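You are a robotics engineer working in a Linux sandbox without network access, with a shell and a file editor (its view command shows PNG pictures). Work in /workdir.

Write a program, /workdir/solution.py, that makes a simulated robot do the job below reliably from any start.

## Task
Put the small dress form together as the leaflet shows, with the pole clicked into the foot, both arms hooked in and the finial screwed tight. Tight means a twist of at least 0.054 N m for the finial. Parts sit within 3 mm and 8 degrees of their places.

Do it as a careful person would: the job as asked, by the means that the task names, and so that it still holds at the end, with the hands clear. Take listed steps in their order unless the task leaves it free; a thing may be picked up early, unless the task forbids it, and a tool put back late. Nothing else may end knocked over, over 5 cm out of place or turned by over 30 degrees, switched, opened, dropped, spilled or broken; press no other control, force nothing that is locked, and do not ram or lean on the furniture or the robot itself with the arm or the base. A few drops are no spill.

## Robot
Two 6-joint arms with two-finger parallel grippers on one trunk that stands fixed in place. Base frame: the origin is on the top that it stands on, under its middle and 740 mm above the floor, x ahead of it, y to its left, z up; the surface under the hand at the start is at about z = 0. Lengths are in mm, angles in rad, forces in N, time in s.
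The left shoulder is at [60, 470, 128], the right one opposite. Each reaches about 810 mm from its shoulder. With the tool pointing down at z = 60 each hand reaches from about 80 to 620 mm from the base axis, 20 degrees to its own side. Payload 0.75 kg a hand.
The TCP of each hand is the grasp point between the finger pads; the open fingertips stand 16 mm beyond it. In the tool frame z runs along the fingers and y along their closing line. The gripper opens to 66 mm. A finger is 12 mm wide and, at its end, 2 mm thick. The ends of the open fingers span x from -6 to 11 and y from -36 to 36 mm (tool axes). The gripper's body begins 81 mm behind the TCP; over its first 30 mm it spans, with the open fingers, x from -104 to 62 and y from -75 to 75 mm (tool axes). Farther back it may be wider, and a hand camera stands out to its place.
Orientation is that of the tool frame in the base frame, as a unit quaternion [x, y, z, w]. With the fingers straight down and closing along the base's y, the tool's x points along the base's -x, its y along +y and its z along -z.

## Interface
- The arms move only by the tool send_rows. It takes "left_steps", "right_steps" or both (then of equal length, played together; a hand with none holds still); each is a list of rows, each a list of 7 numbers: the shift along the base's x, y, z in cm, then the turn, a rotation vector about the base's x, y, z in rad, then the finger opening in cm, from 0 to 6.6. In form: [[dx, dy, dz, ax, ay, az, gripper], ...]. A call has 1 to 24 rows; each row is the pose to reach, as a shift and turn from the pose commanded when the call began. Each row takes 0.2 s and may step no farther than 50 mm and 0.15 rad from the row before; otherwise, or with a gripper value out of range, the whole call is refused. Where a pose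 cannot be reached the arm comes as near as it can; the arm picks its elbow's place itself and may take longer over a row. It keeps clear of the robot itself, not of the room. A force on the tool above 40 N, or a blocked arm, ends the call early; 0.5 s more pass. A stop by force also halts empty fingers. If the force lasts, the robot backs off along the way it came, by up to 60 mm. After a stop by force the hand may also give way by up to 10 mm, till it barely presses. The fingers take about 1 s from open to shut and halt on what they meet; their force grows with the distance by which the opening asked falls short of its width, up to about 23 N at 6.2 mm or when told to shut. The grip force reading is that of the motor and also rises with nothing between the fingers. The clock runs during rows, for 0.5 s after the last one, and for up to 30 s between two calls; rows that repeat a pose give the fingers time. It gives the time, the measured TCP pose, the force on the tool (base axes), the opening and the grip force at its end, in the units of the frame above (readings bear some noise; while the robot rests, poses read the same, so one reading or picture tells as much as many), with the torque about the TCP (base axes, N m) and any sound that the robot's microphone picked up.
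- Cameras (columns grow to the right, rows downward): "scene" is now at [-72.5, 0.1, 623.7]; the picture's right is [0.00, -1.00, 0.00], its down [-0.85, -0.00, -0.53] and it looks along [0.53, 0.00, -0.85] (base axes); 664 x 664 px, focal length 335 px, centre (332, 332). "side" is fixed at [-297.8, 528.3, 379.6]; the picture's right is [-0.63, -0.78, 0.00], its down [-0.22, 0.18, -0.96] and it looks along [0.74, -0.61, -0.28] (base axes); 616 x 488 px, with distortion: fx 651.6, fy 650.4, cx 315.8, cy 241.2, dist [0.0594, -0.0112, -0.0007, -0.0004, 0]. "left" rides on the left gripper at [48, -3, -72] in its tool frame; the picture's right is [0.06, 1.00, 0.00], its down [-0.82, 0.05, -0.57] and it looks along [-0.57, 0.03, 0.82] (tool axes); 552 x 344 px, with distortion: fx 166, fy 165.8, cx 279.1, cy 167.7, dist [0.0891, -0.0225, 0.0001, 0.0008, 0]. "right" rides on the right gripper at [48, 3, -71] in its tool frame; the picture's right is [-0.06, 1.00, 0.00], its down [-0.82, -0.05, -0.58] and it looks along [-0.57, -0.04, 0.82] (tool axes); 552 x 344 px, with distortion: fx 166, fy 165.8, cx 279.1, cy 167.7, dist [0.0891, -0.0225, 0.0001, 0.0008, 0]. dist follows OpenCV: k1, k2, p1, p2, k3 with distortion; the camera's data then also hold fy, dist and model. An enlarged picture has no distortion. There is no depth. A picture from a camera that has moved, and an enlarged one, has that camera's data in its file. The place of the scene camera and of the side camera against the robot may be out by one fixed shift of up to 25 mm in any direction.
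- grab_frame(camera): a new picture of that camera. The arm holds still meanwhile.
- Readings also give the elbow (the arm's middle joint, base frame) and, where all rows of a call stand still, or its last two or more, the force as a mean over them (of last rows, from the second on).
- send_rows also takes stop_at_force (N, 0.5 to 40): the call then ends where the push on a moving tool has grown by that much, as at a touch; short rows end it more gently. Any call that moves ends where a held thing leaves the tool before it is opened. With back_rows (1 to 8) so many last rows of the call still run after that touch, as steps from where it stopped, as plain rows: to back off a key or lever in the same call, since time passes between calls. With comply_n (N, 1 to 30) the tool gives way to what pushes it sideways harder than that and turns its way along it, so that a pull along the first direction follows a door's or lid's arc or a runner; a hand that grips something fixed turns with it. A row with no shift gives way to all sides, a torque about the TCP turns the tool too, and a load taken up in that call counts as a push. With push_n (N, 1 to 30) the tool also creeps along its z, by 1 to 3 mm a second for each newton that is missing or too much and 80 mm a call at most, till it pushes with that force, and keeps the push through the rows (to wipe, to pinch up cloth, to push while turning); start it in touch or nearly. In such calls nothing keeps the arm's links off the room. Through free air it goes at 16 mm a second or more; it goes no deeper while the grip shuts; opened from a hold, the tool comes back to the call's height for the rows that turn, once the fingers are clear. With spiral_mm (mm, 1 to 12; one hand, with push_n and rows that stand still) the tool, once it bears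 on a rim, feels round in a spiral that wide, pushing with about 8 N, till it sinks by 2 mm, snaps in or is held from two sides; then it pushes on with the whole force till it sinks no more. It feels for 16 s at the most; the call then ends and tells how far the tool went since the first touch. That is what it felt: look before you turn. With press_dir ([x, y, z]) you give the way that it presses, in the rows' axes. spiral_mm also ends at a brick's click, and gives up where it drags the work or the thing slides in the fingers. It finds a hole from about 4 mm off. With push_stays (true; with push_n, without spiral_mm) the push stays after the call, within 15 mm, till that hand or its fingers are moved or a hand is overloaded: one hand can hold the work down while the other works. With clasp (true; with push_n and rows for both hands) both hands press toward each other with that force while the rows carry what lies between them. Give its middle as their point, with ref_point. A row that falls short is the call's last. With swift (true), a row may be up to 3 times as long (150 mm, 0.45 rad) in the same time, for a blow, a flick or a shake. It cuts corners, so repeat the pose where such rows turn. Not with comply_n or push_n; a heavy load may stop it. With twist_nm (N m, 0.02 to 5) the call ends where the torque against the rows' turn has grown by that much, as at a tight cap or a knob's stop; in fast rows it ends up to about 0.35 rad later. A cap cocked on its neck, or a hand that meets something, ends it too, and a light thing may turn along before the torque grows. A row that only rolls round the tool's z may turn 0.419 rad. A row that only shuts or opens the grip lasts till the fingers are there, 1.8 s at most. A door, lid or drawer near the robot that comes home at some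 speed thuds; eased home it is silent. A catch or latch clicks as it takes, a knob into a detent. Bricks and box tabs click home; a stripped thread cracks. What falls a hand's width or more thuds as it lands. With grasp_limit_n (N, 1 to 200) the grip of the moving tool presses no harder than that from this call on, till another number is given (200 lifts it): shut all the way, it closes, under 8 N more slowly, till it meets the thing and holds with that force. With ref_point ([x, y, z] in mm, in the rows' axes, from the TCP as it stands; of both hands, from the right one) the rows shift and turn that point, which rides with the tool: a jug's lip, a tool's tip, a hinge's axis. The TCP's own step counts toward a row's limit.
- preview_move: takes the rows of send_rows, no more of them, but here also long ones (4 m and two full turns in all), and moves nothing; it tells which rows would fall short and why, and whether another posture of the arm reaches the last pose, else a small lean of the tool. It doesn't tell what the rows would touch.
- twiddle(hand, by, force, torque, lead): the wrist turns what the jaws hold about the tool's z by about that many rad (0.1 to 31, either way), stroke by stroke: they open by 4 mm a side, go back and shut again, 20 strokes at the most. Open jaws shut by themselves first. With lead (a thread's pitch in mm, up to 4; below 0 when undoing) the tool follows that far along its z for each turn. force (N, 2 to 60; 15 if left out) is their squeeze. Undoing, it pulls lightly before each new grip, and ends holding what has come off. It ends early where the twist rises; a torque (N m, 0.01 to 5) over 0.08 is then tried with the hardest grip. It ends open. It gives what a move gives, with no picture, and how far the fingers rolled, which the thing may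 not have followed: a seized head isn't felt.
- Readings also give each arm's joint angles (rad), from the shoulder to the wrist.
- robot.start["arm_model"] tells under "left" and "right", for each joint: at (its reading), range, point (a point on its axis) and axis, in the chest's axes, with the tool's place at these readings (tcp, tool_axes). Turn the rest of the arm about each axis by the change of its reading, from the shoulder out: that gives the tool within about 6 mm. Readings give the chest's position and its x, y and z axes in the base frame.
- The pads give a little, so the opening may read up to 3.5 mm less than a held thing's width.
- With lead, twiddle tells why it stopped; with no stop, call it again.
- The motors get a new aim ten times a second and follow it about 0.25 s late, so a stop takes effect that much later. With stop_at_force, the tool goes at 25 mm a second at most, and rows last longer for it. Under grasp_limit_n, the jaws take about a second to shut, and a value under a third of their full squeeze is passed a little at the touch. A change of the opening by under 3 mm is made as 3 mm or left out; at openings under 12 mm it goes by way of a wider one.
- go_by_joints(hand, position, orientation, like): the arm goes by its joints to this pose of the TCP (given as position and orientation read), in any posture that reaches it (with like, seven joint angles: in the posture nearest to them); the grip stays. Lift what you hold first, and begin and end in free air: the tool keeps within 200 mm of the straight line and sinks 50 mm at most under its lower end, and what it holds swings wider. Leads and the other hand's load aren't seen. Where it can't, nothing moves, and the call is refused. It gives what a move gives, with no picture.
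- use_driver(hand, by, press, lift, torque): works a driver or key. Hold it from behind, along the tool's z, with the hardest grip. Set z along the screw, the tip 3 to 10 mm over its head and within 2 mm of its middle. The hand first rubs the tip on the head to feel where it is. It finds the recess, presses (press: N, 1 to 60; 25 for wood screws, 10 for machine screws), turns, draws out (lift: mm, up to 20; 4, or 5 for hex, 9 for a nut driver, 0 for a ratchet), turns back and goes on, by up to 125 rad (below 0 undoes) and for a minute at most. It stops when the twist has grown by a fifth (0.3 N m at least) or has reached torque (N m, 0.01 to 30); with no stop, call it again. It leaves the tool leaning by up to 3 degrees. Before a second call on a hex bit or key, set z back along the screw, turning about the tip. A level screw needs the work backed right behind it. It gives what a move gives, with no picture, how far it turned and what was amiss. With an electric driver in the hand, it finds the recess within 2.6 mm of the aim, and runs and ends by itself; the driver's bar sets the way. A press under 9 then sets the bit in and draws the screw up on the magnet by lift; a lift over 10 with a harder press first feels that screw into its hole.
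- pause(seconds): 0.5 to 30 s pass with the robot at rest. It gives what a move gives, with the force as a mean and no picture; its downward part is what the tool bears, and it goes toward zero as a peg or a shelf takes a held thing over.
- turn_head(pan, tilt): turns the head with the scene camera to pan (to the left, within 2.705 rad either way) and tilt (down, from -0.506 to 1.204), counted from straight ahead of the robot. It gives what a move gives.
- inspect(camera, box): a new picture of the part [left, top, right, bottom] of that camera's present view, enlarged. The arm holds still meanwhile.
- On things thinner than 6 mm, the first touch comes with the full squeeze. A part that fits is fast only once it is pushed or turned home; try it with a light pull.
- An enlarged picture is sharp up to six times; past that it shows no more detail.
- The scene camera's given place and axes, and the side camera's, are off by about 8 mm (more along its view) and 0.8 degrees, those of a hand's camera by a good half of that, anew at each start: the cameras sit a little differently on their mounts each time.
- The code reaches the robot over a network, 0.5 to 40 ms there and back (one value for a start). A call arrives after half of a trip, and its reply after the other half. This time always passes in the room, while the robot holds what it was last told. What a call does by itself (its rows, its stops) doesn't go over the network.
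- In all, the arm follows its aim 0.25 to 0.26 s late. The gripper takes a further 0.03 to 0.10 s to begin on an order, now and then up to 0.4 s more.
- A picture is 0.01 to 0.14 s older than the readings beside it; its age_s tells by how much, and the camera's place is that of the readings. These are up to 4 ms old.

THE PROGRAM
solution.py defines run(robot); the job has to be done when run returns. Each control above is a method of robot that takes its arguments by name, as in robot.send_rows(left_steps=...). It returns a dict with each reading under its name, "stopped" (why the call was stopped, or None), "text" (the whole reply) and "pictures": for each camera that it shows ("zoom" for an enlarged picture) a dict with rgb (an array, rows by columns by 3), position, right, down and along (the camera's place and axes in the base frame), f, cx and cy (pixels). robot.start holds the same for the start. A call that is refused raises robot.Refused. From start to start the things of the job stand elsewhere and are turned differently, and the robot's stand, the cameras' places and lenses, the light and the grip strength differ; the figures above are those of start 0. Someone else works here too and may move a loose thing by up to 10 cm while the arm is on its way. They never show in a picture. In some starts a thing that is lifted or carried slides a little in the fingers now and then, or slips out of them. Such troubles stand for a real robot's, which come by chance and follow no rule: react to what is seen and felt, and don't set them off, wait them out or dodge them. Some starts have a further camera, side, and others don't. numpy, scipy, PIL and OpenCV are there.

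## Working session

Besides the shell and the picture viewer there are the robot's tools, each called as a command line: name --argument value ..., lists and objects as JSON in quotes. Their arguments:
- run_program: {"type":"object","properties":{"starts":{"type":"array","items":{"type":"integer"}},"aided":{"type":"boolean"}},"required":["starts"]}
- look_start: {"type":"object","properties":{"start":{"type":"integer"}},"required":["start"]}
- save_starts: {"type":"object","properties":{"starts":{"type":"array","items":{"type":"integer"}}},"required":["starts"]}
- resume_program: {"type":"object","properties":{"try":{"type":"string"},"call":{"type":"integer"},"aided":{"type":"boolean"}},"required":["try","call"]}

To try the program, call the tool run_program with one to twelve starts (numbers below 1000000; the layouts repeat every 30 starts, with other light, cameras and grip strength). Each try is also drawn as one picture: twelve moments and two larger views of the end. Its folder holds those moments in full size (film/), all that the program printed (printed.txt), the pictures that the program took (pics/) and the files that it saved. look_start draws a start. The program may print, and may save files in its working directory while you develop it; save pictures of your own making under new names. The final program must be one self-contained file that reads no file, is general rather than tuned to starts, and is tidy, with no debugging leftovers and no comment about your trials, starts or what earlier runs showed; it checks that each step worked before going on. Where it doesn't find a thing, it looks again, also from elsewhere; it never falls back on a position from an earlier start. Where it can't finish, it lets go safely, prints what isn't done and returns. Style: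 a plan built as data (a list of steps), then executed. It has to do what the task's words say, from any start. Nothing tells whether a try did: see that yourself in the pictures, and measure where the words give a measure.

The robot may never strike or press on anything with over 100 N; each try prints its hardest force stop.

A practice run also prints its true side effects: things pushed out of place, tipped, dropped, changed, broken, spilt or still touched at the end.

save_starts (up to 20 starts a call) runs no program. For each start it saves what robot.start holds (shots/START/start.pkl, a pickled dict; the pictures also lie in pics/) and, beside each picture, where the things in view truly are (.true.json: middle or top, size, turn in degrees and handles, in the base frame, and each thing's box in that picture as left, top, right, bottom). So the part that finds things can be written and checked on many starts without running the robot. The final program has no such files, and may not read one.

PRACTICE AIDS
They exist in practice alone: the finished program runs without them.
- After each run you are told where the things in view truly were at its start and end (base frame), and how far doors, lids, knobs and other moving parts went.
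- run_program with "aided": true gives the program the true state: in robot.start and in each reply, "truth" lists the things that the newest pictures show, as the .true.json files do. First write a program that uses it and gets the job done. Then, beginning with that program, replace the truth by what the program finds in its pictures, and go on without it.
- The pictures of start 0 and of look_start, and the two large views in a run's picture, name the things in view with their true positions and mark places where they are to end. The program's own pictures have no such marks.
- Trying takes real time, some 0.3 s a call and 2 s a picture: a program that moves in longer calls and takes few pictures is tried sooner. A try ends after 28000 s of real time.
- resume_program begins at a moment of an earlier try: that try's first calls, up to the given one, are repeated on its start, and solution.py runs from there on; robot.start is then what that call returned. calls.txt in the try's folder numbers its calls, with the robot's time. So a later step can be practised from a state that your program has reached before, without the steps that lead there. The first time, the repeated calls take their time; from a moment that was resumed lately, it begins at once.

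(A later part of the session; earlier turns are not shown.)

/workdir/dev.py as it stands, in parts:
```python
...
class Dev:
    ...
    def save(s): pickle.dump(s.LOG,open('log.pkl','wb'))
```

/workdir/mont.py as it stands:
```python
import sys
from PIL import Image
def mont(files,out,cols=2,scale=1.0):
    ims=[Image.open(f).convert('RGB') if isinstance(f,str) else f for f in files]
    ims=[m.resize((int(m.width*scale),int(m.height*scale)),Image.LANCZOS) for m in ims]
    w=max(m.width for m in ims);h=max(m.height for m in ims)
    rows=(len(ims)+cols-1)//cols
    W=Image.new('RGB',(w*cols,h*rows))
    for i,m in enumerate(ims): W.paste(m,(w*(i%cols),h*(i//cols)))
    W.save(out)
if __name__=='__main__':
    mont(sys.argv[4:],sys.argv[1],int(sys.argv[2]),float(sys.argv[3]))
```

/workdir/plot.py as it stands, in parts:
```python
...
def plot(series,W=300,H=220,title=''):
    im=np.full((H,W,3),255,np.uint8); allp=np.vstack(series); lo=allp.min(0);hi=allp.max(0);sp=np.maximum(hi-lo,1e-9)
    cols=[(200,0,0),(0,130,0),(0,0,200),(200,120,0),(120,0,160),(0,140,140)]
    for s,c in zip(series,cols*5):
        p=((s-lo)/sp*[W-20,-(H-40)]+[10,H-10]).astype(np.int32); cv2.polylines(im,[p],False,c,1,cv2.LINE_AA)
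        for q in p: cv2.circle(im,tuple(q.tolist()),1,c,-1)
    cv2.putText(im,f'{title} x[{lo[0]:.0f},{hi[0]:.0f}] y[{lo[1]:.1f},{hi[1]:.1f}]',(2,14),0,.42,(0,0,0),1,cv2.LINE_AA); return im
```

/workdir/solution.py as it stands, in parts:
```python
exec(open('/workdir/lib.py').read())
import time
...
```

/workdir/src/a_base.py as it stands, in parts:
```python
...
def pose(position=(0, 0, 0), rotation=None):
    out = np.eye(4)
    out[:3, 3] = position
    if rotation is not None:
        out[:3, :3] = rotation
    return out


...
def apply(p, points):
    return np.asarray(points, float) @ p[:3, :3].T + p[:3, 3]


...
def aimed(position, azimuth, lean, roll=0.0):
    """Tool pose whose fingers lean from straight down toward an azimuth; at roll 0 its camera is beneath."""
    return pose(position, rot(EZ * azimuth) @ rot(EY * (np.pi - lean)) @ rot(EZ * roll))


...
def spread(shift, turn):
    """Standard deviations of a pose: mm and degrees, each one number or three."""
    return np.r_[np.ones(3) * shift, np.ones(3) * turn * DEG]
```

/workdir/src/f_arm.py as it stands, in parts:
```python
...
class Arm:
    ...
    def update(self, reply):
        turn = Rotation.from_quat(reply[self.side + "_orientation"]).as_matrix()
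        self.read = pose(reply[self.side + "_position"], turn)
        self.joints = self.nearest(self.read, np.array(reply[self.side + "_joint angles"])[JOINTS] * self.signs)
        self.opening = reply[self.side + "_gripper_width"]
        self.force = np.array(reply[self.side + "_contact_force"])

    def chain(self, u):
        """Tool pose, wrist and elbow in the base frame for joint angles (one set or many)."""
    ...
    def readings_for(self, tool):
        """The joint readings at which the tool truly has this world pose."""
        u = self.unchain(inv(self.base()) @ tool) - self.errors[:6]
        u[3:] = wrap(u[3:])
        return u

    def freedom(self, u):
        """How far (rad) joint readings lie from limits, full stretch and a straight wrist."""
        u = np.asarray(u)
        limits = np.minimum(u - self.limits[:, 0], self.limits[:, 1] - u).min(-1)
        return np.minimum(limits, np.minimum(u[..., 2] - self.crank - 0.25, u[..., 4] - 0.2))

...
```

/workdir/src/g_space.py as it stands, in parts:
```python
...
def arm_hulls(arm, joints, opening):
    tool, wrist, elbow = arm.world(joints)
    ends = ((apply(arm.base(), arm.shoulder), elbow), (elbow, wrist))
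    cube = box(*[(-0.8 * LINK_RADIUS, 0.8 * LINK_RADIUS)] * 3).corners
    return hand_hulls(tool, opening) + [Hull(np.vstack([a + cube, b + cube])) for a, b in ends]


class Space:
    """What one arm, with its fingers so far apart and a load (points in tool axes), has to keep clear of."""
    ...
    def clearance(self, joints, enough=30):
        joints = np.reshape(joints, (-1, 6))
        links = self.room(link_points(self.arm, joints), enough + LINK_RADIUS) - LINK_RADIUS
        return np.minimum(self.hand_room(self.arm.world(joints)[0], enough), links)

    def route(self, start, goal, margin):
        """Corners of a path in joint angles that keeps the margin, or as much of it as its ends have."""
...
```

```bash
cd /workdir && head -18 runs/010_start3/printed.txt; head -5 runs/010_start3/calls.txt; python - <<'E'
import pickle,numpy as np
for s in (0,3,4,31):
    r=pickle.load(open(f'shots/{s}/start.pkl','rb'))
    print({k:np.round(v,3).tolist() for k,v in r['arm_model']['left'].items() if k in('at','tcp')}, r['left_position'], r['left_orientation'])
E
```

```text
scene 8.563866138458252 [-6.06 10.29  0.  ]
left 2 True [57.4  -3.84  0.2 ] [ 0.59  1.21 -1.66] [4.07 4.09 3.72] miss [ 7.83  2.53 -5.82 -6.44 -6.83  5.82] [0.   1.65 1.23]
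left 2 True [ 3.71 -0.32  0.62] [-0.08 -0.08 -0.05] [2.92 1.74 3.66] miss [-4.81  7.09 -8.87  7.89 -3.78 -3.27] [0.   2.01 0.52]
left 2 True [ 1.21 -0.72  0.13] [-0.26 -0.25 -0.01] [0.53 0.59 3.52] miss [ -4.98 -17.24  17.7    8.5  -28.33  -6.66] [0.   1.75 0.44]
left 2 True [-0.42 -1.12  0.31] [-0.03  0.28 -0.22] [0.52 0.51 0.93] miss [ -8.15  15.7  -12.21  25.4   -2.38 -23.93] [0.   2.02 0.58]
left 2 True [-0.96  0.04  0.16] [-0.    0.01 -0.21] [0.53 0.34 0.85] miss [ 22.49   7.9   -6.81 -37.75  23.85  20.  ] [0.   3.1  0.39]
skip 0.6935568098917555 [33.82]
left 2 True [ 0.81 -0.28  0.9 ] [ 0.04 -0.05  0.04] [0.58 0.31 0.68] miss [-13.78  -9.22   2.08  37.89   7.8  -21.9 ] [0.   3.28 0.39]
left 2 True [ 0.43 -0.12  0.24] [0.02 0.02 0.01] [0.41 0.29 0.63] miss [ 14.79  -9.49 -16.6  -53.88  -4.73  41.77] [0.   3.19 0.41]
left 3 True [-0.15  0.03 -0.02] [-0.    0.01 -0.02] [0.26 0.25 0.65] miss [ 3.99  7.5  11.56 -2.06 -5.58 -6.05] [0.03 1.74 0.5 ]
[ 0.57 -0.46  0.21 -0.47  1.01  1.71] [50.13  0.75  0.86] [1.31 1.65 1.27]
['5.5/1.68', '1.9/0.32', '1.3/0.58', '2.0/0.33', '1.1/0.29', '0.3/0.16'] [-11.12   5.65   9.77  36.97 -32.93 -34.51]
['1.7/0.45', '0.5/0.41', '0.6/0.41', '2.8/0.61', '2.8/0.53', '1.8/0.57'] [-12.72   2.52   7.54  35.98 -34.48 -40.  ]
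['0.8/0.30', '1.5/0.34', '1.3/0.35', '0.7/0.21', '0.7/0.21', '0.3/0.36'] [-14.84   2.46   7.54  39.57 -40.   -40.  ]
['2.5/0.31', '2.1/0.17', '1.9/0.40', '3.7/0.47', '2.4/0.61', '1.3/0.28'] [-14.13   5.49  10.62  25.98 -38.22 -26.5 ]
['1.5/0.43', '1.8/0.52', '4.2/0.41', '1.9/0.47', '1.4/0.34', '3.5/0.50'] [-11.02   2.39  10.58  22.78 -36.18 -20.7 ]
['0.7/0.13', '2.0/0.52', '3.2/0.70', '1.0/0.25', '1.3/0.13', '2.1/0.29'] [-12.29   2.16   8.01  25.81 -36.36 -20.88]
right 2 True [-38.58 -16.87   9.82] [-1.    0.94  1.14] [4.08 4.09 3.71] miss [-10.32   9.81 -17.47   4.9    3.66  -8.35] [0.   1.24 1.19]
1 5.4 s send_rows
2 6.1 s send_rows
3 10.2 s send_rows
4 11.3 s turn_head
5 11.4 s grab_frame
{'at': [0.706, 0.122, 0.0, 1.425, 0.0, 1.606, 0.705], 'tcp': [359.5, 214.7, 98.1]} [359.4, 215.0, 226.0] [0.0, 1.0, 0.003, -0.003]
{'at': [0.928, 0.416, 0.0, 0.999, 0.002, 1.738, 0.934], 'tcp': [341.3, 93.7, 97.3]} [341.4, 93.9, 225.3] [-0.003, 1.0, 0.003, -0.003]
{'at': [0.933, 0.445, 0.0, 0.954, -0.001, 1.756, 0.932], 'tcp': [343.3, 87.8, 96.6]} [343.2, 88.0, 224.6] [0.0, 1.0, 0.006, -0.004]
{'at': [0.906, 0.34, 0.0, 0.969, 0.0, 1.845, 0.905], 'tcp': [333.8, 121.0, 141.0]} [333.8, 120.9, 269.0] [0.0, 1.0, 0.005, -0.003]
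```

```bash
cd /workdir && cat > t1.py <<'E'
from lib import *
for s in range(0,8):
    r=pickle.load(open(f'shots/{s}/start.pkl','rb'))
    for h in('left','right'):
        a=Arm(h,r); q=np.array(r[h+'_joint angles'])[JOINTS]*a.signs
        print(s,h,a.shoulder,a.lengths,round(a.crank,4),gap(a.read,a.chain(q)[0])[:3],(a.joints-q)*1e3,a.seat[:3,3])
L=pickle.load(open('runs/007_start31/log.pkl','rb'))
for h in('left','right'):
    a=Arm(h,L[0]['r']); D=[]
    for e in L:
        if e['tag']=='mv':
            a.update(e['r']); q=np.array(e['r'][h+'_joint angles'])[JOINTS]*a.signs; D.append(gap(a.read,a.chain(q)[0]))
    print(np.mean(D,0)*[1,1,1,1e3,1e3,1e3],np.std(D,0)*[1,1,1,1e3,1e3,1e3])
E
python t1.py
```

```text
0 left [ 60.1 469.9 128. ] [305.93 300.   199.81] 0.1959 [-0.35  0.07 -0.24] [-0.8  -2.46  4.02  0.68 -3.51 -0.78] [ 47.43  -3.27 -72.24]
0 right [  60.1 -470.1  128. ] [305.91 299.99 199.71] 0.1958 [-0.15  0.06 -0.28] [-0.49 -0.67  1.97  1.94 -1.71  0.5 ] [ 47.32   2.72 -71.54]
1 left [ 60.  470.2 128. ] [305.86 299.96 199.71] 0.196 [-0.05 -0.13  0.19] [-1.06 -0.24 -0.31  1.67 -0.31 -0.65] [ 46.83  -2.88 -72.25]
1 right [  60.  -469.8  128. ] [305.84 300.06 199.81] 0.1958 [ 0.   -0.33  0.16] [-0.29 -2.65  3.06 -0.48 -2.83 -0.37] [ 47.13   2.53 -71.74]
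2 left [ 59.9 469.8 128.1] [305.93 299.93 199.82] 0.196 [ 0.41  0.37 -0.09] [ 1.33 -1.68  2.95 -0.36 -2.88 -0.72] [ 47.88  -2.98 -71.75]
2 right [  59.9 -470.2  128.1] [305.92 299.98 199.71] 0.1959 [ 0.37  0.22 -0.42] [-0.18  1.71 -1.   -0.38 -0.12  1.76] [ 47.63   3.03 -71.44]
3 left [ 60.2 470.1 128.2] [305.87 300.04 199.81] 0.1958 [ 0.24  0.41 -0.8 ] [ 0.61 -2.28  6.34  0.75 -5.07 -0.58] [ 47.66  -3.68 -72.34]
3 right [  60.2 -469.9  128.2] [305.84 300.04 199.71] 0.1959 [-0.16 -0.03 -0.84] [-0.09 -0.7   3.7   0.67 -2.94 -0.03] [ 49.21   3.07 -70.93]
4 left [ 60.  470.  128.1] [305.93 300.01 199.72] 0.1958 [ 0.37  0.43 -0.03] [ 0.85 -0.62  1.12  0.73 -0.51 -1.02] [ 46.66  -3.06 -70.17]
4 right [  60.  -470.   128.1] [305.87 300.06 199.71] 0.1958 [0.05 0.29 0.2 ] [ 0.29  0.41 -1.25  0.17 -0.05 -0.03] [ 48.12   2.58 -71.44]
5 left [ 59.9 470.  128. ] [305.83 300.1  199.71] 0.1958 [ 0.03 -0.09 -0.37] [-0.31 -0.89  2.44  0.46 -2.97 -1.26] [ 47.13  -3.12 -72.25]
5 right [  59.9 -470.   128. ] [305.91 300.08 199.71] 0.1957 [0.23 0.37 0.25] [ 0.38 -0.03 -0.8  -0.5  -1.58  0.31] [ 47.62   2.62 -71.64]
6 left [ 59.9 469.9 127.9] [305.87 300.01 199.72] 0.196 [0.31 0.35 0.24] [ 0.33 -1.78  2.07  1.52 -1.9   0.24] [ 47.87  -2.87 -72.05]
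6 right [  59.9 -470.1  127.9] [305.9  300.   199.81] 0.196 [ 0.38 -0.38 -0.21] [-0.9   1.08 -0.85 -0.78  1.62  1.38] [ 47.67   2.92 -71.55]
7 left [ 60.  470.  127.8] [305.87 299.98 199.71] 0.1958 [-0.09 -0.18 -0.07] [-0.3   1.46 -1.98 -0.22  1.92 -2.33] [ 47.88  -2.68 -72.05]
7 right [  60.  -470.   127.8] [305.86 299.99 199.71] 0.196 [ 0.21 -0.64  0.43] [-0.25 -1.46  0.63 -2.37  0.41 -0.32] [ 47.62   3.22 -71.74]
[ 0.19 -0.05 -0.16  0.32 -0.49  0.92] [0.18 0.16 0.22 1.13 1.12 1.07]
[ 0.16  0.02 -0.04  0.43 -0.58 -0.9 ] [0.19 0.19 0.28 1.36 1.07 1.03]
```

```bash
cd /workdir && ls runs/010_start3/pics | head -50 | tr '\n' ' '; cd runs/010_start3/pics; python /workdir/mont.py /workdir/m1.png 3 1 $(ls *zoom.png | sed -n '4p;12p;13p;14p') $(ls *left.png *right.png | tail -2)
```

```text
000_left.json 000_left.png 000_right.json 000_right.png 000_scene.json 000_scene.png 000_side.json 000_side.png 007_scene.json 007_scene.png 008_zoom.json 008_zoom.png 009_zoom.json 009_zoom.png 010_zoom.json 010_zoom.png 012_zoom.json 012_zoom.png 013_left.json 013_left.png 016_zoom.json 016_zoom.png 018_zoom.json 018_zoom.png 021_zoom.json 021_zoom.png 025_zoom.json 025_zoom.png 029_zoom.json 029_zoom.png 033_zoom.json 033_zoom.png 036_zoom.json 036_zoom.png 091_zoom.json 091_zoom.png 092_right.json 092_right.png 095_zoom.json 095_zoom.png 097_zoom.json 097_zoom.png 100_zoom.json 100_zoom.png 104_zoom.json 104_zoom.png 108_zoom.json 108_zoom.png 111_zoom.json 111_zoom.png 
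```

View /workdir/m1.png

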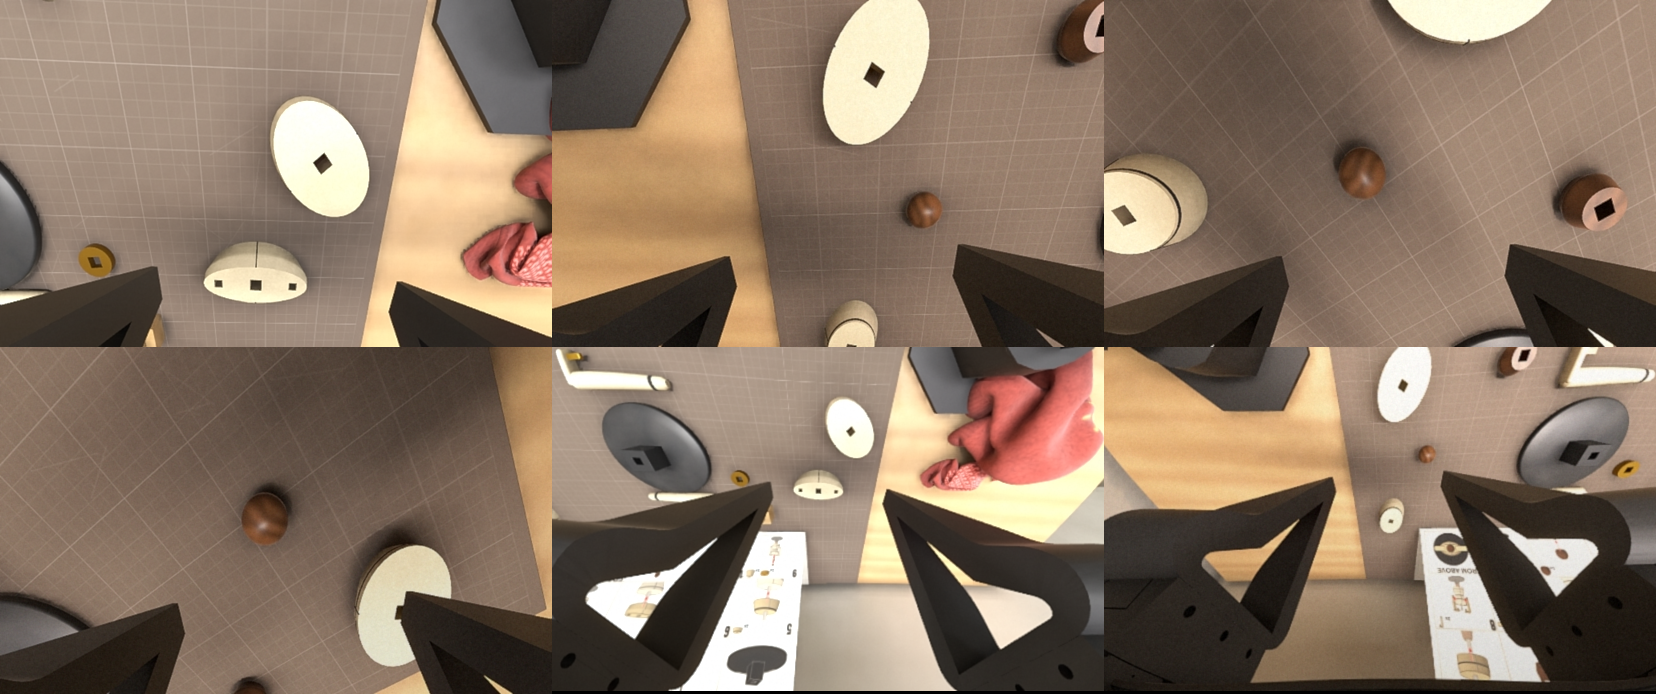

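```bash
cd /workdir
cat > exp2.py <<'E'
exec(open('/workdir/lib.py').read())
def run(robot):
    rig=Rig(robot); rnd=np.random.default_rng(int(robot.start['left_position'][0]))
    foot=np.array([t for t in robot.start['truth'] if 'foot' in t['name']][0]['centre'])*(1,1,0)
    for arm in rig.arms:
        u=arm.joints.copy(); u[1]-=.25
        rig.follow(arm,[arm.joints,u,arm.readings_for(aimed((230,arm.sign*370,330),0,0))]); arm.first_base=pose(-foot)
    hulls=[box((100,110),(130,140),(0,237)),box((158,350),(-210,210),(0,274)),box((-170,158),(-350,650),(0,70)),cylinder(-foot,90,0,700)]
    out=[]
    for arm in rig.arms:
        s=arm.sign; park=arm.joints
        sp=Space(arm,hulls+arm_hulls(rig.other(arm),rig.other(arm).joints,66),66); n=0
        def put(c,tag):
            rig.send(arm,[arm.chain(c)[0]]); out.append((s,n,tag,*c,*arm.joints))
        while n<14:
            u=arm.readings_for(aimed((rnd.uniform(-120,50),s*rnd.uniform(-30,300),rnd.uniform(130,300)),-s*rnd.uniform(-20,170)*DEG,rnd.choice([0,20,35,52,52,70])*DEG,rnd.choice([0,0,0,np.pi])))
            if arm.freedom(u)<.15 or sp.clearance(u,60)[0]<55: continue
            n+=1; arm.sag[:]=0
            rig.follow(arm,sp.route(arm.joints,u,50)); 
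            d=rnd.choice([-1,1],6)*.03
            put(u+d,0);put(u-d,1);put(u+d,1)
            if n<=4:
                c=u+d; dr=-np.sign(d)
                for k in range(40):
                    flip=rnd.random(6)<.25; dr=np.where(flip,-dr,dr)
                    c=c+dr*(rnd.uniform(0,.005,6)+flip*PLAY*.7); put(c,2)
        rig.follow(arm,sp.route(arm.joints,park,50))
    np.save('d.npy',np.array(out))
E
cp exp2.py solution.py
```

```text
(no output)
```

run_program --starts '[0,34]' --aided true

```text
start 0: the program ran to its end; ended at 474 s after 446 calls; force stops 0; side effects: none; picture: runs/011_start0/film.png
truly, at the start (base frame, mm): wooden stem middle [264.0, -187.0, 24.0], turned -42.0 degrees; hip block middle [299.0, 101.0, 28.0], turned -6.0 degrees; waist block middle [415.0, -185.0, 23.0], turned -173.0 degrees; chest block middle [374.0, -325.0, 26.0], turned -173.0 degrees; shoulder block middle [427.0, 264.0, 23.0], turned -36.0 degrees; neck block middle [147.0, -103.0, 11.0], turned -35.0 degrees; neck plate middle [258.0, 272.0, 14.0], turned -148.0 degrees; padded arm middle [280.0, -42.0, 17.0], turned 0.0 degrees; padded arm middle [466.0, -38.0, 17.0], turned -180.0 degrees; square pole middle [485.0, 95.0, 123.0], turned -90.0 degrees; finial middle [418.0, 115.0, 22.0], turned -101.0 degrees; dress form foot middle [380.0, -40.0, 32.0], turned -90.0 degrees; brown project board middle [470.0, -40.0, 19.0], turned -90.0 degrees; leaflet middle [634.0, -40.0, 142.0], turned -90.0 degrees
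truly, at the end (base frame, mm): wooden stem middle [264.0, -187.0, 24.0], turned -42.0 degrees; hip block middle [299.0, 101.0, 28.0], turned -6.0 degrees; waist block middle [415.0, -185.0, 23.0], turned -173.0 degrees; chest block middle [374.0, -325.0, 26.0], turned -173.0 degrees; shoulder block middle [427.0, 264.0, 23.0], turned -36.0 degrees; neck block middle [147.0, -103.0, 11.0], turned -35.0 degrees; neck plate middle [258.0, 272.0, 14.0], turned -148.0 degrees; padded arm middle [280.0, -42.0, 17.0], turned 0.0 degrees; padded arm middle [466.0, -38.0, 17.0], turned -180.0 degrees; square pole middle [485.0, 95.0, 123.0], turned -90.0 degrees; finial middle [418.0, 115.0, 22.0], turned -101.0 degrees

start 34: the program ran to its end; ended at 514 s after 455 calls; force stops 0; side effects: none; picture: runs/011_start34/film.png
truly, at the start (base frame, mm): wooden stem middle [314.0, -144.0, 24.0], turned 104.0 degrees; hip block middle [296.0, 212.0, 28.0], turned 121.0 degrees; waist block middle [417.0, -158.0, 23.0], turned 14.0 degrees; chest block middle [429.0, -261.0, 26.0], turned 126.0 degrees; shoulder block middle [421.0, 258.0, 23.0], turned 53.0 degrees; neck block middle [119.0, 51.0, 11.0], turned -153.0 degrees; neck plate middle [501.0, -161.0, 14.0], turned 98.0 degrees; padded arm middle [280.0, -42.0, 17.0], turned 0.0 degrees; padded arm middle [466.0, -38.0, 17.0], turned -180.0 degrees; square pole middle [485.0, 95.0, 123.0], turned -90.0 degrees; finial middle [395.0, 82.0, 22.0], turned 19.0 degrees; dress form foot middle [380.0, -40.0, 32.0], turned -90.0 degrees; brown project board middle [470.0, -40.0, 19.0], turned -90.0 degrees; leaflet middle [634.0, -40.0, 142.0], turned -90.0 degrees
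truly, at the end (base frame, mm): wooden stem middle [314.0, -144.0, 24.0], turned 104.0 degrees; hip block middle [296.0, 212.0, 28.0], turned 121.0 degrees; waist block middle [417.0, -158.0, 23.0], turned 14.0 degrees; chest block middle [429.0, -261.0, 26.0], turned 126.0 degrees; shoulder block middle [421.0, 258.0, 23.0], turned 53.0 degrees; neck block middle [119.0, 51.0, 11.0], turned -153.0 degrees; neck plate middle [501.0, -161.0, 14.0], turned 98.0 degrees; padded arm middle [280.0, -42.0, 17.0], turned 0.0 degrees; padded arm middle [466.0, -38.0, 17.0], turned -180.0 degrees; square pole middle [485.0, 95.0, 123.0], turned -90.0 degrees; finial middle [395.0, 82.0, 22.0], turned 19.0 degrees
```

```bash
cd /workdir && cat > t2.py <<'E'
from lib import *
from plot import *
def torque(a,u,com):
    def pot(u):
        t,w,e=a.chain(u); return np.array([apply(t,com)[2],apply(t,com+[100,0,0])[2]-apply(t,com)[2],w[2],e[2]])
    return np.array([(pot(u+1e-4*k)-pot(u))/1e-4 for k in np.eye(6)])/100
rows=[]
for s in(0,34):
    d=np.load(f'runs/011_start{s}/d.npy'); r=pickle.load(open(f'shots/{s}/start.pkl','rb'))
    for sg,h in((1,'left'),(-1,'right')):
        a=Arm(h,r); e=d[(d[:,0]==sg)&(d[:,2]==1)]; c,q=e[:,3:9],e[:,9:]
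        lag=(c-q)*1e3; mid=(lag[::2]+lag[1::2])/2; w=np.abs(lag[::2]-lag[1::2]); u=q[::2]
        print(s,h,'width',w.mean(0),w.std(0),'\n   mid',mid.mean(0),mid.std(0))
        T=np.array([torque(a,x,np.array([0,0,-100.])) for x in u])
        # cartesian offset of the command
        def J(x): return np.array([gap(a.chain(x+1e-4*k)[0],a.chain(x)[0])/1e-4 for k in np.eye(6)]).T
        Ji=np.array([np.linalg.inv(J(x)) for x in u])
        A=np.zeros((len(u),6,6+6+6*4))
        A[:,:,:6]=Ji*spread(3,.4)*1e3
        for j in range(6): A[:,j,6+j]=3; A[:,j,12+4*j:16+4*j]=T[:,j]*10
        for nm,cols in(('cart',range(6)),('cart+const',range(12)),('all',range(36))):
            B=A[:,:,list(cols)].reshape(-1,len(cols)); x=np.linalg.solve(B.T@B+np.eye(len(cols))*1.,B.T@mid.ravel())
            print('   ',nm,(mid-(B@x).reshape(-1,6)).std(0),x[:6]*spread(3,.4/DEG*1e3*DEG),x[6:12]*3)
        print('    grav',(x[12:]*10).reshape(6,4).round(1).tolist())
        print('    width~|tau|',[np.polyfit(np.abs(T[:,j,0]),w[:,j],1).round(1).tolist() for j in(1,2,3,4)])
E
python t2.py; cat plot.py
```

```text
0 left width [ 6.8  34.62 15.69  8.36 10.71 10.75] [2.78 6.54 5.58 4.58 3.68 4.5 ] 
   mid [ -3.42 -13.01   7.26   2.81 -14.7   -1.28] [ 7.15 10.18 11.05 18.09 12.67 18.31]
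    cart [ 6.71  7.43  6.68 15.2   7.96 13.26] [-1.3   0.74  0.76 -4.83 -3.53 12.05] []
    cart+const [ 6.8   6.56  4.53 14.83  6.16 12.09] [-4.42  1.21 -3.85  9.37  2.32 10.13] [  6.71  -4.28 -14.54  -6.1   -6.58  15.83]
    all [ 6.64  3.87  4.64 11.04  5.79 11.94] [-6.81 -0.28 -3.96  7.96  4.88  4.08] [12.26 -0.62 -6.16  1.49 -7.9  15.34]
    grav [[0.0, 0.0, 0.0, 0.0], [-1.0, -2.6, -0.2, 9.8], [1.8, 0.5, 1.4, 0.0], [19.8, 24.2, 0.0, 0.0], [0.9, 5.4, 0.0, 0.0], [0.0, 21.7, 0.0, 0.0]]
    width~|tau| [[9.3, -1.3], [-6.7, 36.4], [-1.6, 9.0], [-1.0, 10.9]]
0 right width [ 6.47 34.97 19.5  13.48 12.89 12.63] [4.55 6.79 4.21 7.65 4.51 7.9 ] 
   mid [  8.67 -17.17  22.05 -16.17 -31.45   7.04] [ 5.47 18.98 27.11 17.54 22.78 24.38]
    cart [ 5.81  9.3  10.89 10.58 14.08 10.55] [ -2.41  -0.34  -4.26  -6.04  -8.   -10.39] []
    cart+const [ 6.34  9.83  9.03  8.4  12.58  7.44] [ -4.39  -0.02  -7.76 -17.58   2.09  -9.28] [ -5.8  -10.44 -11.61   4.18 -15.33 -14.49]
    all [5.18 2.6  4.7  8.08 7.16 7.52] [ -2.05  -0.2   -8.   -13.98   2.84 -12.61] [ -0.6    3.03  -8.35  -1.13 -18.14 -12.13]
    grav [[0.0, 0.0, 0.0, 0.0], [-8.0, 9.1, 14.3, -0.9], [6.7, -14.7, -8.8, 0.0], [-5.9, -5.1, 0.0, 0.0], [-6.4, 20.7, 0.0, 0.0], [0.0, -17.8, 0.0, 0.0]]
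    width~|tau| [[7.1, 7.7], [-3.8, 31.1], [-4.2, 14.6], [-1.6, 13.2]]
34 left width [ 5.73 39.09 18.4  10.89 13.3  10.71] [3.6  7.49 9.87 6.05 6.38 6.4 ] 
   mid [ -7.2  -15.89  16.7    8.43 -34.7   -2.32] [ 8.23 10.64 13.85 13.32 14.67 14.63]
    cart [ 8.34 10.14 13.36 12.06 15.38 13.67] [ -0.64   0.29  -2.93   1.09 -14.64  10.83] []
    cart+const [ 7.63  9.5  12.7   8.16 15.64  8.21] [  2.27   4.73 -10.21  20.5    7.18  23.37] [-13.43 -19.28  -9.02  -4.54 -18.13   9.64]
    all [7.14 5.87 8.87 7.46 7.65 6.48] [ 0.83  3.41 -9.88 25.96  3.37 17.2 ] [ -5.86   1.44  -8.79 -11.18 -21.87  11.05]
    grav [[0.0, 0.0, 0.0, 0.0], [0.1, 11.3, 6.4, 0.4], [-11.3, -18.9, 9.5, 0.0], [2.4, 0.6, 0.0, 0.0], [33.7, 25.2, 0.0, 0.0], [0.0, -41.7, 0.0, 0.0]]
    width~|tau| [[5.6, 17.9], [-0.9, 21.3], [-10.5, 14.2], [3.5, 12.5]]
34 right width [ 8.29 34.16 16.22  8.35  9.67  6.92] [3.6  5.58 5.76 4.95 5.   5.7 ] 
   mid [ -0.04 -12.15  14.32  -0.14 -22.7    0.23] [ 8.53 15.03 18.37 26.16 18.38 28.25]
    cart [ 9.32 13.12 15.53 22.83 16.25 21.9 ] [-1.36  0.26 -3.8   6.66 -6.72  1.48] []
    cart+const [ 8.54 11.94 10.85 21.44 14.15 21.64] [ -4.08  -0.97 -16.95 -18.8    2.93   5.25] [-10.37 -14.64 -35.98  14.84   8.82  -8.27]
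    all [ 8.24  4.43  8.11 15.66 10.77 14.95] [  1.51   0.88 -18.9  -21.68  -1.34   0.98] [ -5.91  -1.66  -5.37  22.06  15.3  -13.29]
    grav [[0.0, 0.0, 0.0, 0.0], [-5.1, 4.0, 14.3, -0.7], [8.9, -19.7, -3.6, 0.0], [17.2, 25.8, 0.0, 0.0], [-6.7, 25.7, 0.0, 0.0], [0.0, 240.7, 0.0, 0.0]]
    width~|tau| [[5.0, 15.1], [-3.3, 26.7], [-0.9, 8.7], [-1.7, 10.2]]
import numpy as np,cv2
def plot(series,W=300,H=220,title=''):
    im=np.full((H,W,3),255,np.uint8); allp=np.vstack(series); lo=allp.min(0);hi=allp.max(0);sp=np.maximum(hi-lo,1e-9)
    cols=[(200,0,0),(0,130,0),(0,0,200),(200,120,0),(120,0,160),(0,140,140)]
    for s,c in zip(series,cols*5):
        p=((s-lo)/sp*[W-20,-(H-40)]+[10,H-10]).astype(np.int32); cv2.polylines(im,[p],False,c,1,cv2.LINE_AA)
        for q in p: cv2.circle(im,tuple(q.tolist()),1,c,-1)
    cv2.putText(im,f'{title} x[{lo[0]:.0f},{hi[0]:.0f}] y[{lo[1]:.1f},{hi[1]:.1f}]',(2,14),0,.42,(0,0,0),1,cv2.LINE_AA); return im
```

```bash
cd /workdir && cat > t3.py <<'E'
from lib import *
from plot import *
ims=[]
for s,sg,h in((0,-1,'right'),(34,1,'left')):
    d=np.load(f'runs/011_start{s}/d.npy'); r=pickle.load(open(f'shots/{s}/start.pkl','rb'))
    a=Arm(h,r); e=d[(d[:,0]==sg)&(d[:,2]==1)]; c,q=e[:,3:9],e[:,9:]
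    for i in range(0,len(e),2):
        g=(gap(a.chain(c[i])[0],a.chain(q[i])[0])+gap(a.chain(c[i+1])[0],a.chain(q[i+1])[0]))/2
        print(q[i].round(1),((c-q)[i]+(c-q)[i+1]).round(3)*500,(g*[1,1,1,1e3,1e3,1e3]).round(0))
    e=d[(d[:,0]==sg)&(d[:,2]==2)&(d[:,1]==2)]
    ims.append(np.hstack([plot([np.c_[np.arange(40),(e[:,3+j]-e[0,3+j])*1e3],np.c_[np.arange(40),(e[:,9+j]-e[0,3+j])*1e3]],270,260,f'j{j}') for j in range(6)]))
    e=d[(d[:,0]==sg)&(d[:,2]==2)&(d[:,1]==3)]
    ims.append(np.hstack([plot([np.c_[np.arange(40),(e[:,3+j]-e[0,3+j])*1e3],np.c_[np.arange(40),(e[:,9+j]-e[0,3+j])*1e3]],270,260,f'j{j}') for j in range(6)]))
Image.fromarray(np.vstack(ims)).save('m1.png')
E
python t3.py
```

```text
[ 0.5  0.1  1.4  0.   1.6 -2.1] [  2.5 -30.   43.   -2.  -56.5   1. ] [ -0.   1.  -2.  18. -40.   1.]
[ 1.3  0.   1.8 -1.   1.   1.4] [  2.5   4.5 -10.5   0.    9.5   8.5] [  0.   1.   2.   7.  -0. -10.]
[ 0.5 -0.2  1.8  0.3  1.5 -1.7] [ 10.  -20.   28.5  -9.  -47.5   1. ] [ -0.   1.  -3.   8. -36.  -7.]
[ 1.1  0.1  1.5 -0.2  0.9  0.4] [  8.5  -5.5   0.5 -24.   -1.5  22. ] [ -1.   0.   3.   3. -15.  -8.]
[ 0.4  0.1  1.7 -0.   1.4 -1.5] [  9.  -20.   26.  -13.5 -46.5   9. ] [  1.   1.  -0.   4. -42.   3.]
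[ 0.7 -0.7  2.5 -0.4  0.6  0.5] [ 20.   14.    4.5 -65.5  -2.5  71.5] [  1.   1.  -3.  -9.  -6. -12.]
[ 0.2 -0.   1.7  0.4  1.5 -1.3] [ 10.5 -19.   25.  -12.  -42.5   1.5] [  0.   1.  -1.  -4. -36.  -4.]
[ 0.8  0.2  1.6 -0.   1.4 -0.2] [ 14.5  -8.    2.5 -19.  -10.5  17.5] [ -1.   2.   2.   0. -24.   1.]
[ 0.   0.1  1.8  0.9  1.6 -1.9] [  9.  -24.   19.5  -1.  -38.   -8.5] [ -1.   3.   1.  -5. -35. -14.]
[ 0.7  0.1  1.7 -0.   1.4 -2.7] [ -2.  -21.5  27.    8.  -50.5  -5.5] [  1.   2.   0.  34. -30.   2.]
[ 0.8  0.8  0.5  0.6  2.  -1.6] [  5.5 -71.  105.5 -27.5 -72.  -46.5] [ -3.   0.   5.  30. -40.  -6.]
[ 0.8  0.1  1.8  0.9  0.7 -1.3] [  6.5 -11.    2.   -8.  -27.5  -0.5] [  2.   0.   5.   6. -29. -11.]
[ 1.   0.5  0.7 -0.   2.  -0.1] [ 11.  -24.   25.5 -21.  -22.    2. ] [ -2.  -0.   4.   6. -28.   2.]
[ 0.2 -0.4  2.1  0.7  0.6 -0.9] [ 14.   -5.5   9.5 -31.5 -32.5  26. ] [  1.  -0.  -1. -14. -15. -14.]
[-0.5 -0.   1.5 -0.6  1.7  1.5] [ -6.5 -19.   16.    9.5 -35.5   9. ] [  0.  -1.   1. -11. -35.   8.]
[-0.4  0.1  1.5 -0.3  1.4  0.9] [-11.5 -21.   23.5  15.5 -35.   -6.5] [ -1.  -1.   1.   0. -33.   5.]
[-0.8  0.3  1.1  0.   1.7 -0.6] [-2.  -7.5 -1.5  5.  -1.5 -2.5] [ -0.   0.   4.  -4. -11.   1.]
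[-0.9 -0.1  1.8 -0.   1.5  2.4] [  2.  -19.5  26.   -5.  -47.5  -0. ] [  1.  -2.  -1. -35. -22.   3.]
[-0.9  0.1  1.4 -0.   1.7  0.5] [ -3.5 -20.   22.5  18.  -28.5  -2.5] [  1.   2.   1.  -8. -31.   0.]
[-1.2  0.5  0.9  0.3  1.2  2.7] [  8.5 -38.5  48.   -9.5 -61.   -0. ] [  2.   2.   9. -49. -11.  -8.]
[-0.6 -0.   1.6 -0.3  1.6  1.5] [ -4.5 -26.5  25.   10.5 -35.5   6. ] [ -1.   1.   1. -14. -35.   2.]
[-0.9  0.   1.5 -0.1  1.4  0.1] [ -5.   -0.  -10.5  18.   -7.5 -10.5] [  3.  -1.   4.  -4. -22.   7.]
[-0.5 -0.2  2.1 -0.7  1.   1.3] [-25.5  -6.5   8.   11.5 -43.5 -21. ] [  0.  -5.  -0.   1. -27.  11.]
[-0.3  0.1  1.5 -0.6  1.8  1.8] [ -7.5 -18.5  21.    9.  -42.5  12.5] [  0.  -3.  -2.  -9. -38.   7.]
[-0.8 -0.1  1.9 -0.5  0.9  0.9] [-14.5  -6.5   9.5  15.5 -37.  -11.5] [  0.  -3.   0. -10. -28.   8.]
[-0.6 -0.4  2.2 -0.5  0.6  0.6] [-17.   -0.5  11.   36.5 -38.  -38.5] [  1.  -1.  -2.  -0. -17.  17.]
[-0.3  0.   2.2 -1.6  0.9  2.1] [-12.5 -11.    6.  -21.  -29.   20. ] [  1.  -2.   2.   4. -21.  16.]
[-0.6  0.2  1.6 -0.6  1.6  1.8] [ -1.  -28.   28.5   4.5 -44.   13.5] [  0.   0.   1. -22. -38.  11.]
```

View /workdir/m1.png

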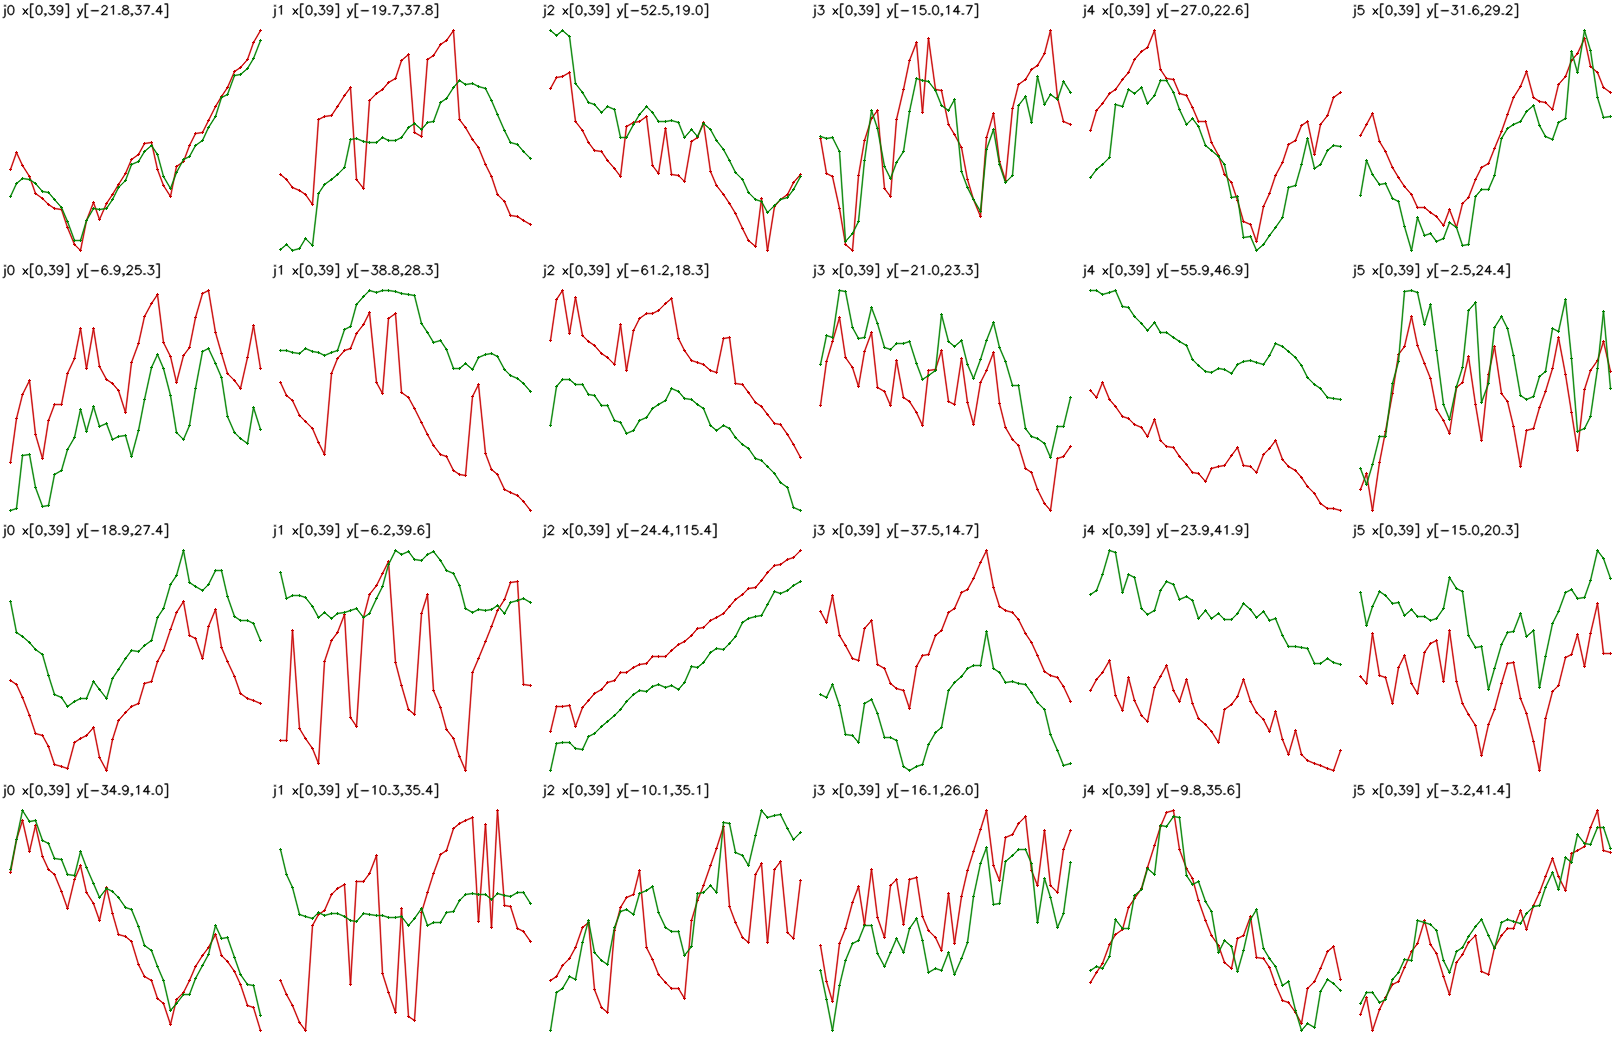

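```bash
cd /workdir && cat > t2.py <<'E'
from lib import *
def torque(a,u,com):
    def pot(u):
        t,w,e=a.chain(u); return np.array([apply(t,com)[2],w[2],e[2]])
    return np.array([(pot(u+1e-4*k)-pot(u))/1e-4 for k in np.eye(6)])/100
for s in(0,34):
    d=np.load(f'runs/011_start{s}/d.npy'); r=pickle.load(open(f'shots/{s}/start.pkl','rb'))
    for sg,h in((1,'left'),(-1,'right')):
        a=Arm(h,r); e=d[(d[:,0]==sg)&(d[:,2]==1)]; c,q=e[:,3:9],e[:,9:]
        lag=(c-q)*1e3; mid=(lag[::2]+lag[1::2])/2; u=q[::2]
        T=np.array([torque(a,x,np.array([-10,0,-100.])) for x in u])
        def J(x): return np.array([gap(a.chain(x+1e-4*k)[0],a.chain(x)[0])/1e-4 for k in np.eye(6)]).T
        Js=np.array([J(x) for x in u]); Ji=np.linalg.inv(Js)
        R=a.chain(u)[0][:,:3,:3]
        F={}
        F['pos']=Ji[:,:,:3]*3e3; F['trot']=Ji[:,:,3:]@R*30; F['brot']=Ji[:,:,3:]*30; F['const']=np.tile(np.eye(6)*20,(len(u),1,1))
        F['grav']=np.concatenate([np.eye(6)[None]*T[:,None,:,k]*10 for k in range(3)],2)
        F['tpos']=Ji[:,:,:3]@R*3e3
        # posture pull of a weighted IK
        JiT=Ji.transpose(0,2,1); Wm=np.diag([0,0,0,1,1,1.]); P=Ji@Wm@JiT
        F['pull']=np.concatenate([(P@u[:,:,None])*20,P*20],2)
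        print(s,h)
        for names in(['pos','trot'],['pos','trot','brot'],['pos','trot','const'],['pos','trot','grav'],['pos','trot','pull'],['pos','trot','const','grav'],['pos','trot','pull','grav']):
            B=np.concatenate([F[n] for n in names],2); B=B.reshape(-1,B.shape[2]); x=np.linalg.solve(B.T@B+np.eye(B.shape[1])*9.,B.T@mid.ravel())
            res=mid-(B@x).reshape(-1,6); cart=(Js@res[:,:,None])[:,:,0]
            print('   ',names[2:],res.std(0).round(1),(cart.std(0)*[1e-3,1e-3,1e-3,1,1,1]).round(1),(x[:3]*3).round(1),(x[3:6]*30).round(0),(x[6:13]*20).round(0))
E
python t2.py
```

```text
0 left
    [] [3.  5.5 3.4 4.2 3.6 3.7] [1.2 1.2 2.5 5.9 4.5 1.8] [-1.5  1.2 -3.6] [-13.   9.   1.] []
    ['brot'] [2.5 6.3 5.7 3.6 3.7 3.5] [1.2 1.2 2.5 4.6 3.4 1.8] [-0.3  0.6  0.8] [-13.  13.   1.] [-9. -7.  2.]
    ['const'] [1.9 4.5 2.8 3.8 2.9 2.9] [0.8 0.7 1.9 3.8 4.  1.8] [-0.1  0.9 -6.4] [-15.  12.  -2.] [ -1. -15.  -9.  -2.  -1.  -1.]
    ['grav'] [1.6 2.  3.  2.4 2.9 2.5] [0.6 0.4 0.7 1.7 2.3 1.6] [-0.3  0.6 -6.5] [-14.  13.  -1.] [ 0.  9.  4. 16.  7. -0.  0.]
    ['pull'] [2.5 4.8 5.1 3.4 5.2 5.6] [1.2 1.2 2.5 4.3 4.8 4.3] [-0.2  0.4 -0.7] [-13.  11.   5.] [ 0. -1.  4. 12. -3. -2. -3.]
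    ['const', 'grav'] [1.7 1.9 2.9 2.4 2.9 2.5] [0.6 0.4 0.7 1.7 2.3 1.8] [-0.1  0.8 -6.4] [-14.  13.  -1.] [ -1.   5. -11.  -1.  -1.  -1.   0.]
    ['pull', 'grav'] [1.5 2.1 2.6 2.  2.7 2. ] [0.6 0.4 0.8 1.7 2.6 1.7] [ 0.3 -0.1 -7.1] [-13.  12.  -0.] [-1. -2.  3.  5. -1.  2. -1.]
0 right
    [] [3.3 5.5 6.7 1.8 5.7 2.3] [1.2 0.9 2.8 7.9 5.7 1.7] [-0.8  0.7 -5.5] [16.  8. -1.] []
    ['brot'] [2.7 6.1 5.7 5.7 4.2 3.3] [1.2 0.9 2.8 8.1 3.8 1.7] [-0.2  1.1 -2.3] [19. 12.  4.] [ 5. -8.  4.]
    ['const'] [2.8 4.4 4.4 2.3 3.6 2.4] [1.  0.8 1.6 4.4 3.  1.7] [ 2.   1.1 -8.5] [17. 11.  1.] [  3. -21.  -2.  -0.  -0.   1.]
    ['grav'] [3.  1.9 3.4 2.  3.2 2.8] [0.9 1.  0.9 2.2 1.4 1.9] [ 1.5  1.7 -8.7] [16. 11.  0.] [  0.   0.  12.   4. -11.  -1.   0.]
    ['pull'] [3.2 5.6 5.3 3.4 5.7 4.1] [1.2 0.9 2.8 6.2 4.1 3.4] [-0.1  0.5 -2.7] [14. 10. -2.] [  2.   4. -43. -19.   4.  -3.   3.]
    ['const', 'grav'] [2.7 1.7 3.4 2.  3.4 2.3] [0.8 0.9 0.9 2.  1.4 1.9] [ 1.6  1.3 -7.9] [16. 10.  1.] [ 2. -7. -4. -2. -3.  0.  0.]
    ['pull', 'grav'] [2.6 1.5 2.2 1.6 3.1 2.7] [0.8 0.9 0.8 2.2 1.9 1.5] [ 0.5  0.9 -9. ] [16. 11. -0.] [ -0.   2. -10.  -6.   1.   1.   0.]
34 left
    [] [5.4 6.  6.6 4.1 4.7 5.3] [1.  1.7 2.8 7.4 3.3 2.4] [-0.7  0.1 -5. ] [-18.   9.   2.] []
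    ['brot'] [5.8 5.9 6.9 5.  4.7 6. ] [1.  1.7 2.8 6.5 2.8 2.4] [-0.1 -1.2 -0.7] [-19.  11.  -0.] [-8. -8. -1.]
    ['const'] [4.3 5.8 7.  1.7 4.6 4.7] [1.3 1.7 1.9 3.  2.9 3. ] [ 0.8 -1.4 -6.6] [-15.  11.   1.] [  0. -17.  -2.  -2.  -7.   0.]
    ['grav'] [4.1 4.5 7.2 2.1 4.2 5.1] [1.2 1.3 1.1 1.4 1.9 2. ] [ 1.3 -1.8 -7.7] [-16.  11.   0.] [ 0.  4.  5.  6. 12.  2.  0.]
    ['pull'] [4.5 5.8 7.1 2.6 7.  5.4] [1.  1.7 2.8 4.8 3.1 5.7] [ 0.  -1.2 -1.6] [-15.   8.   1.] [  1.  -2. -22.  -4.   2.  -3.   4.]
    ['const', 'grav'] [4.3 4.1 6.8 2.1 4.3 4.5] [1.3 1.5 1.1 1.9 1.9 3.1] [ 0.6 -1.6 -5.9] [-14.  11.   2.] [ 1. -2. -5. -2. -8.  1.  0.]
    ['pull', 'grav'] [3.7 4.  6.5 1.9 4.4 3.4] [1.4 1.3 1.1 1.5 2.8 3. ] [-0.1 -0.3 -7.6] [-17.  11.   6.] [ -1. -12.  -1.  -7.  -9.  -4.  -3.]
34 right
    [] [3.4 5.4 4.9 4.8 4.6 3.9] [1.2 1.5 3.1 6.1 3.6 2. ] [-0.3 -0.8 -5.6] [14. 14.  1.] []
    ['brot'] [3.8 5.8 6.3 3.5 4.8 4.7] [1.2 1.5 3.1 6.1 3.3 2. ] [ 0.3  0.2 -1.4] [14. 14.  1.] [ 6. -7.  1.]
    ['const'] [2.9 5.3 4.1 4.2 2.5 4.4] [1.  1.1 2.  4.1 4.7 1.8] [ 1.1  0.3 -7.7] [14. 14.  1.] [  1. -17.  -6.  -1.  -1.   0.]
    ['grav'] [3.  2.8 4.  2.2 1.6 4.4] [0.8 1.1 0.6 2.1 1.6 1.6] [ 0.8  0.4 -7.5] [13. 14.  0.] [ 0.  2.  5. 16. 11.  0.  0.]
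    ['pull'] [3.5 5.2 6.2 2.6 5.8 6. ] [1.2 1.5 3.1 6.6 3.3 5. ] [ 0.3  0.4 -2.1] [18. 13. 14.] [  1.   0.   1.   7. -12.  -5. -14.]
    ['const', 'grav'] [2.9 2.9 4.  2.1 1.7 4.2] [0.8 1.  0.6 2.  1.6 1.6] [ 0.8  0.2 -7.2] [13. 14.  1.] [  1.   4. -13.  -0.  -1.   0.   0.]
    ['pull', 'grav'] [2.6 2.7 3.6 1.8 1.7 3.7] [0.8 1.  0.6 2.3 1.8 1.5] [ 0.5 -0.  -8.1] [14. 15. -0.] [ 0. -4.  0. -7.  1. -4.  2.]
```

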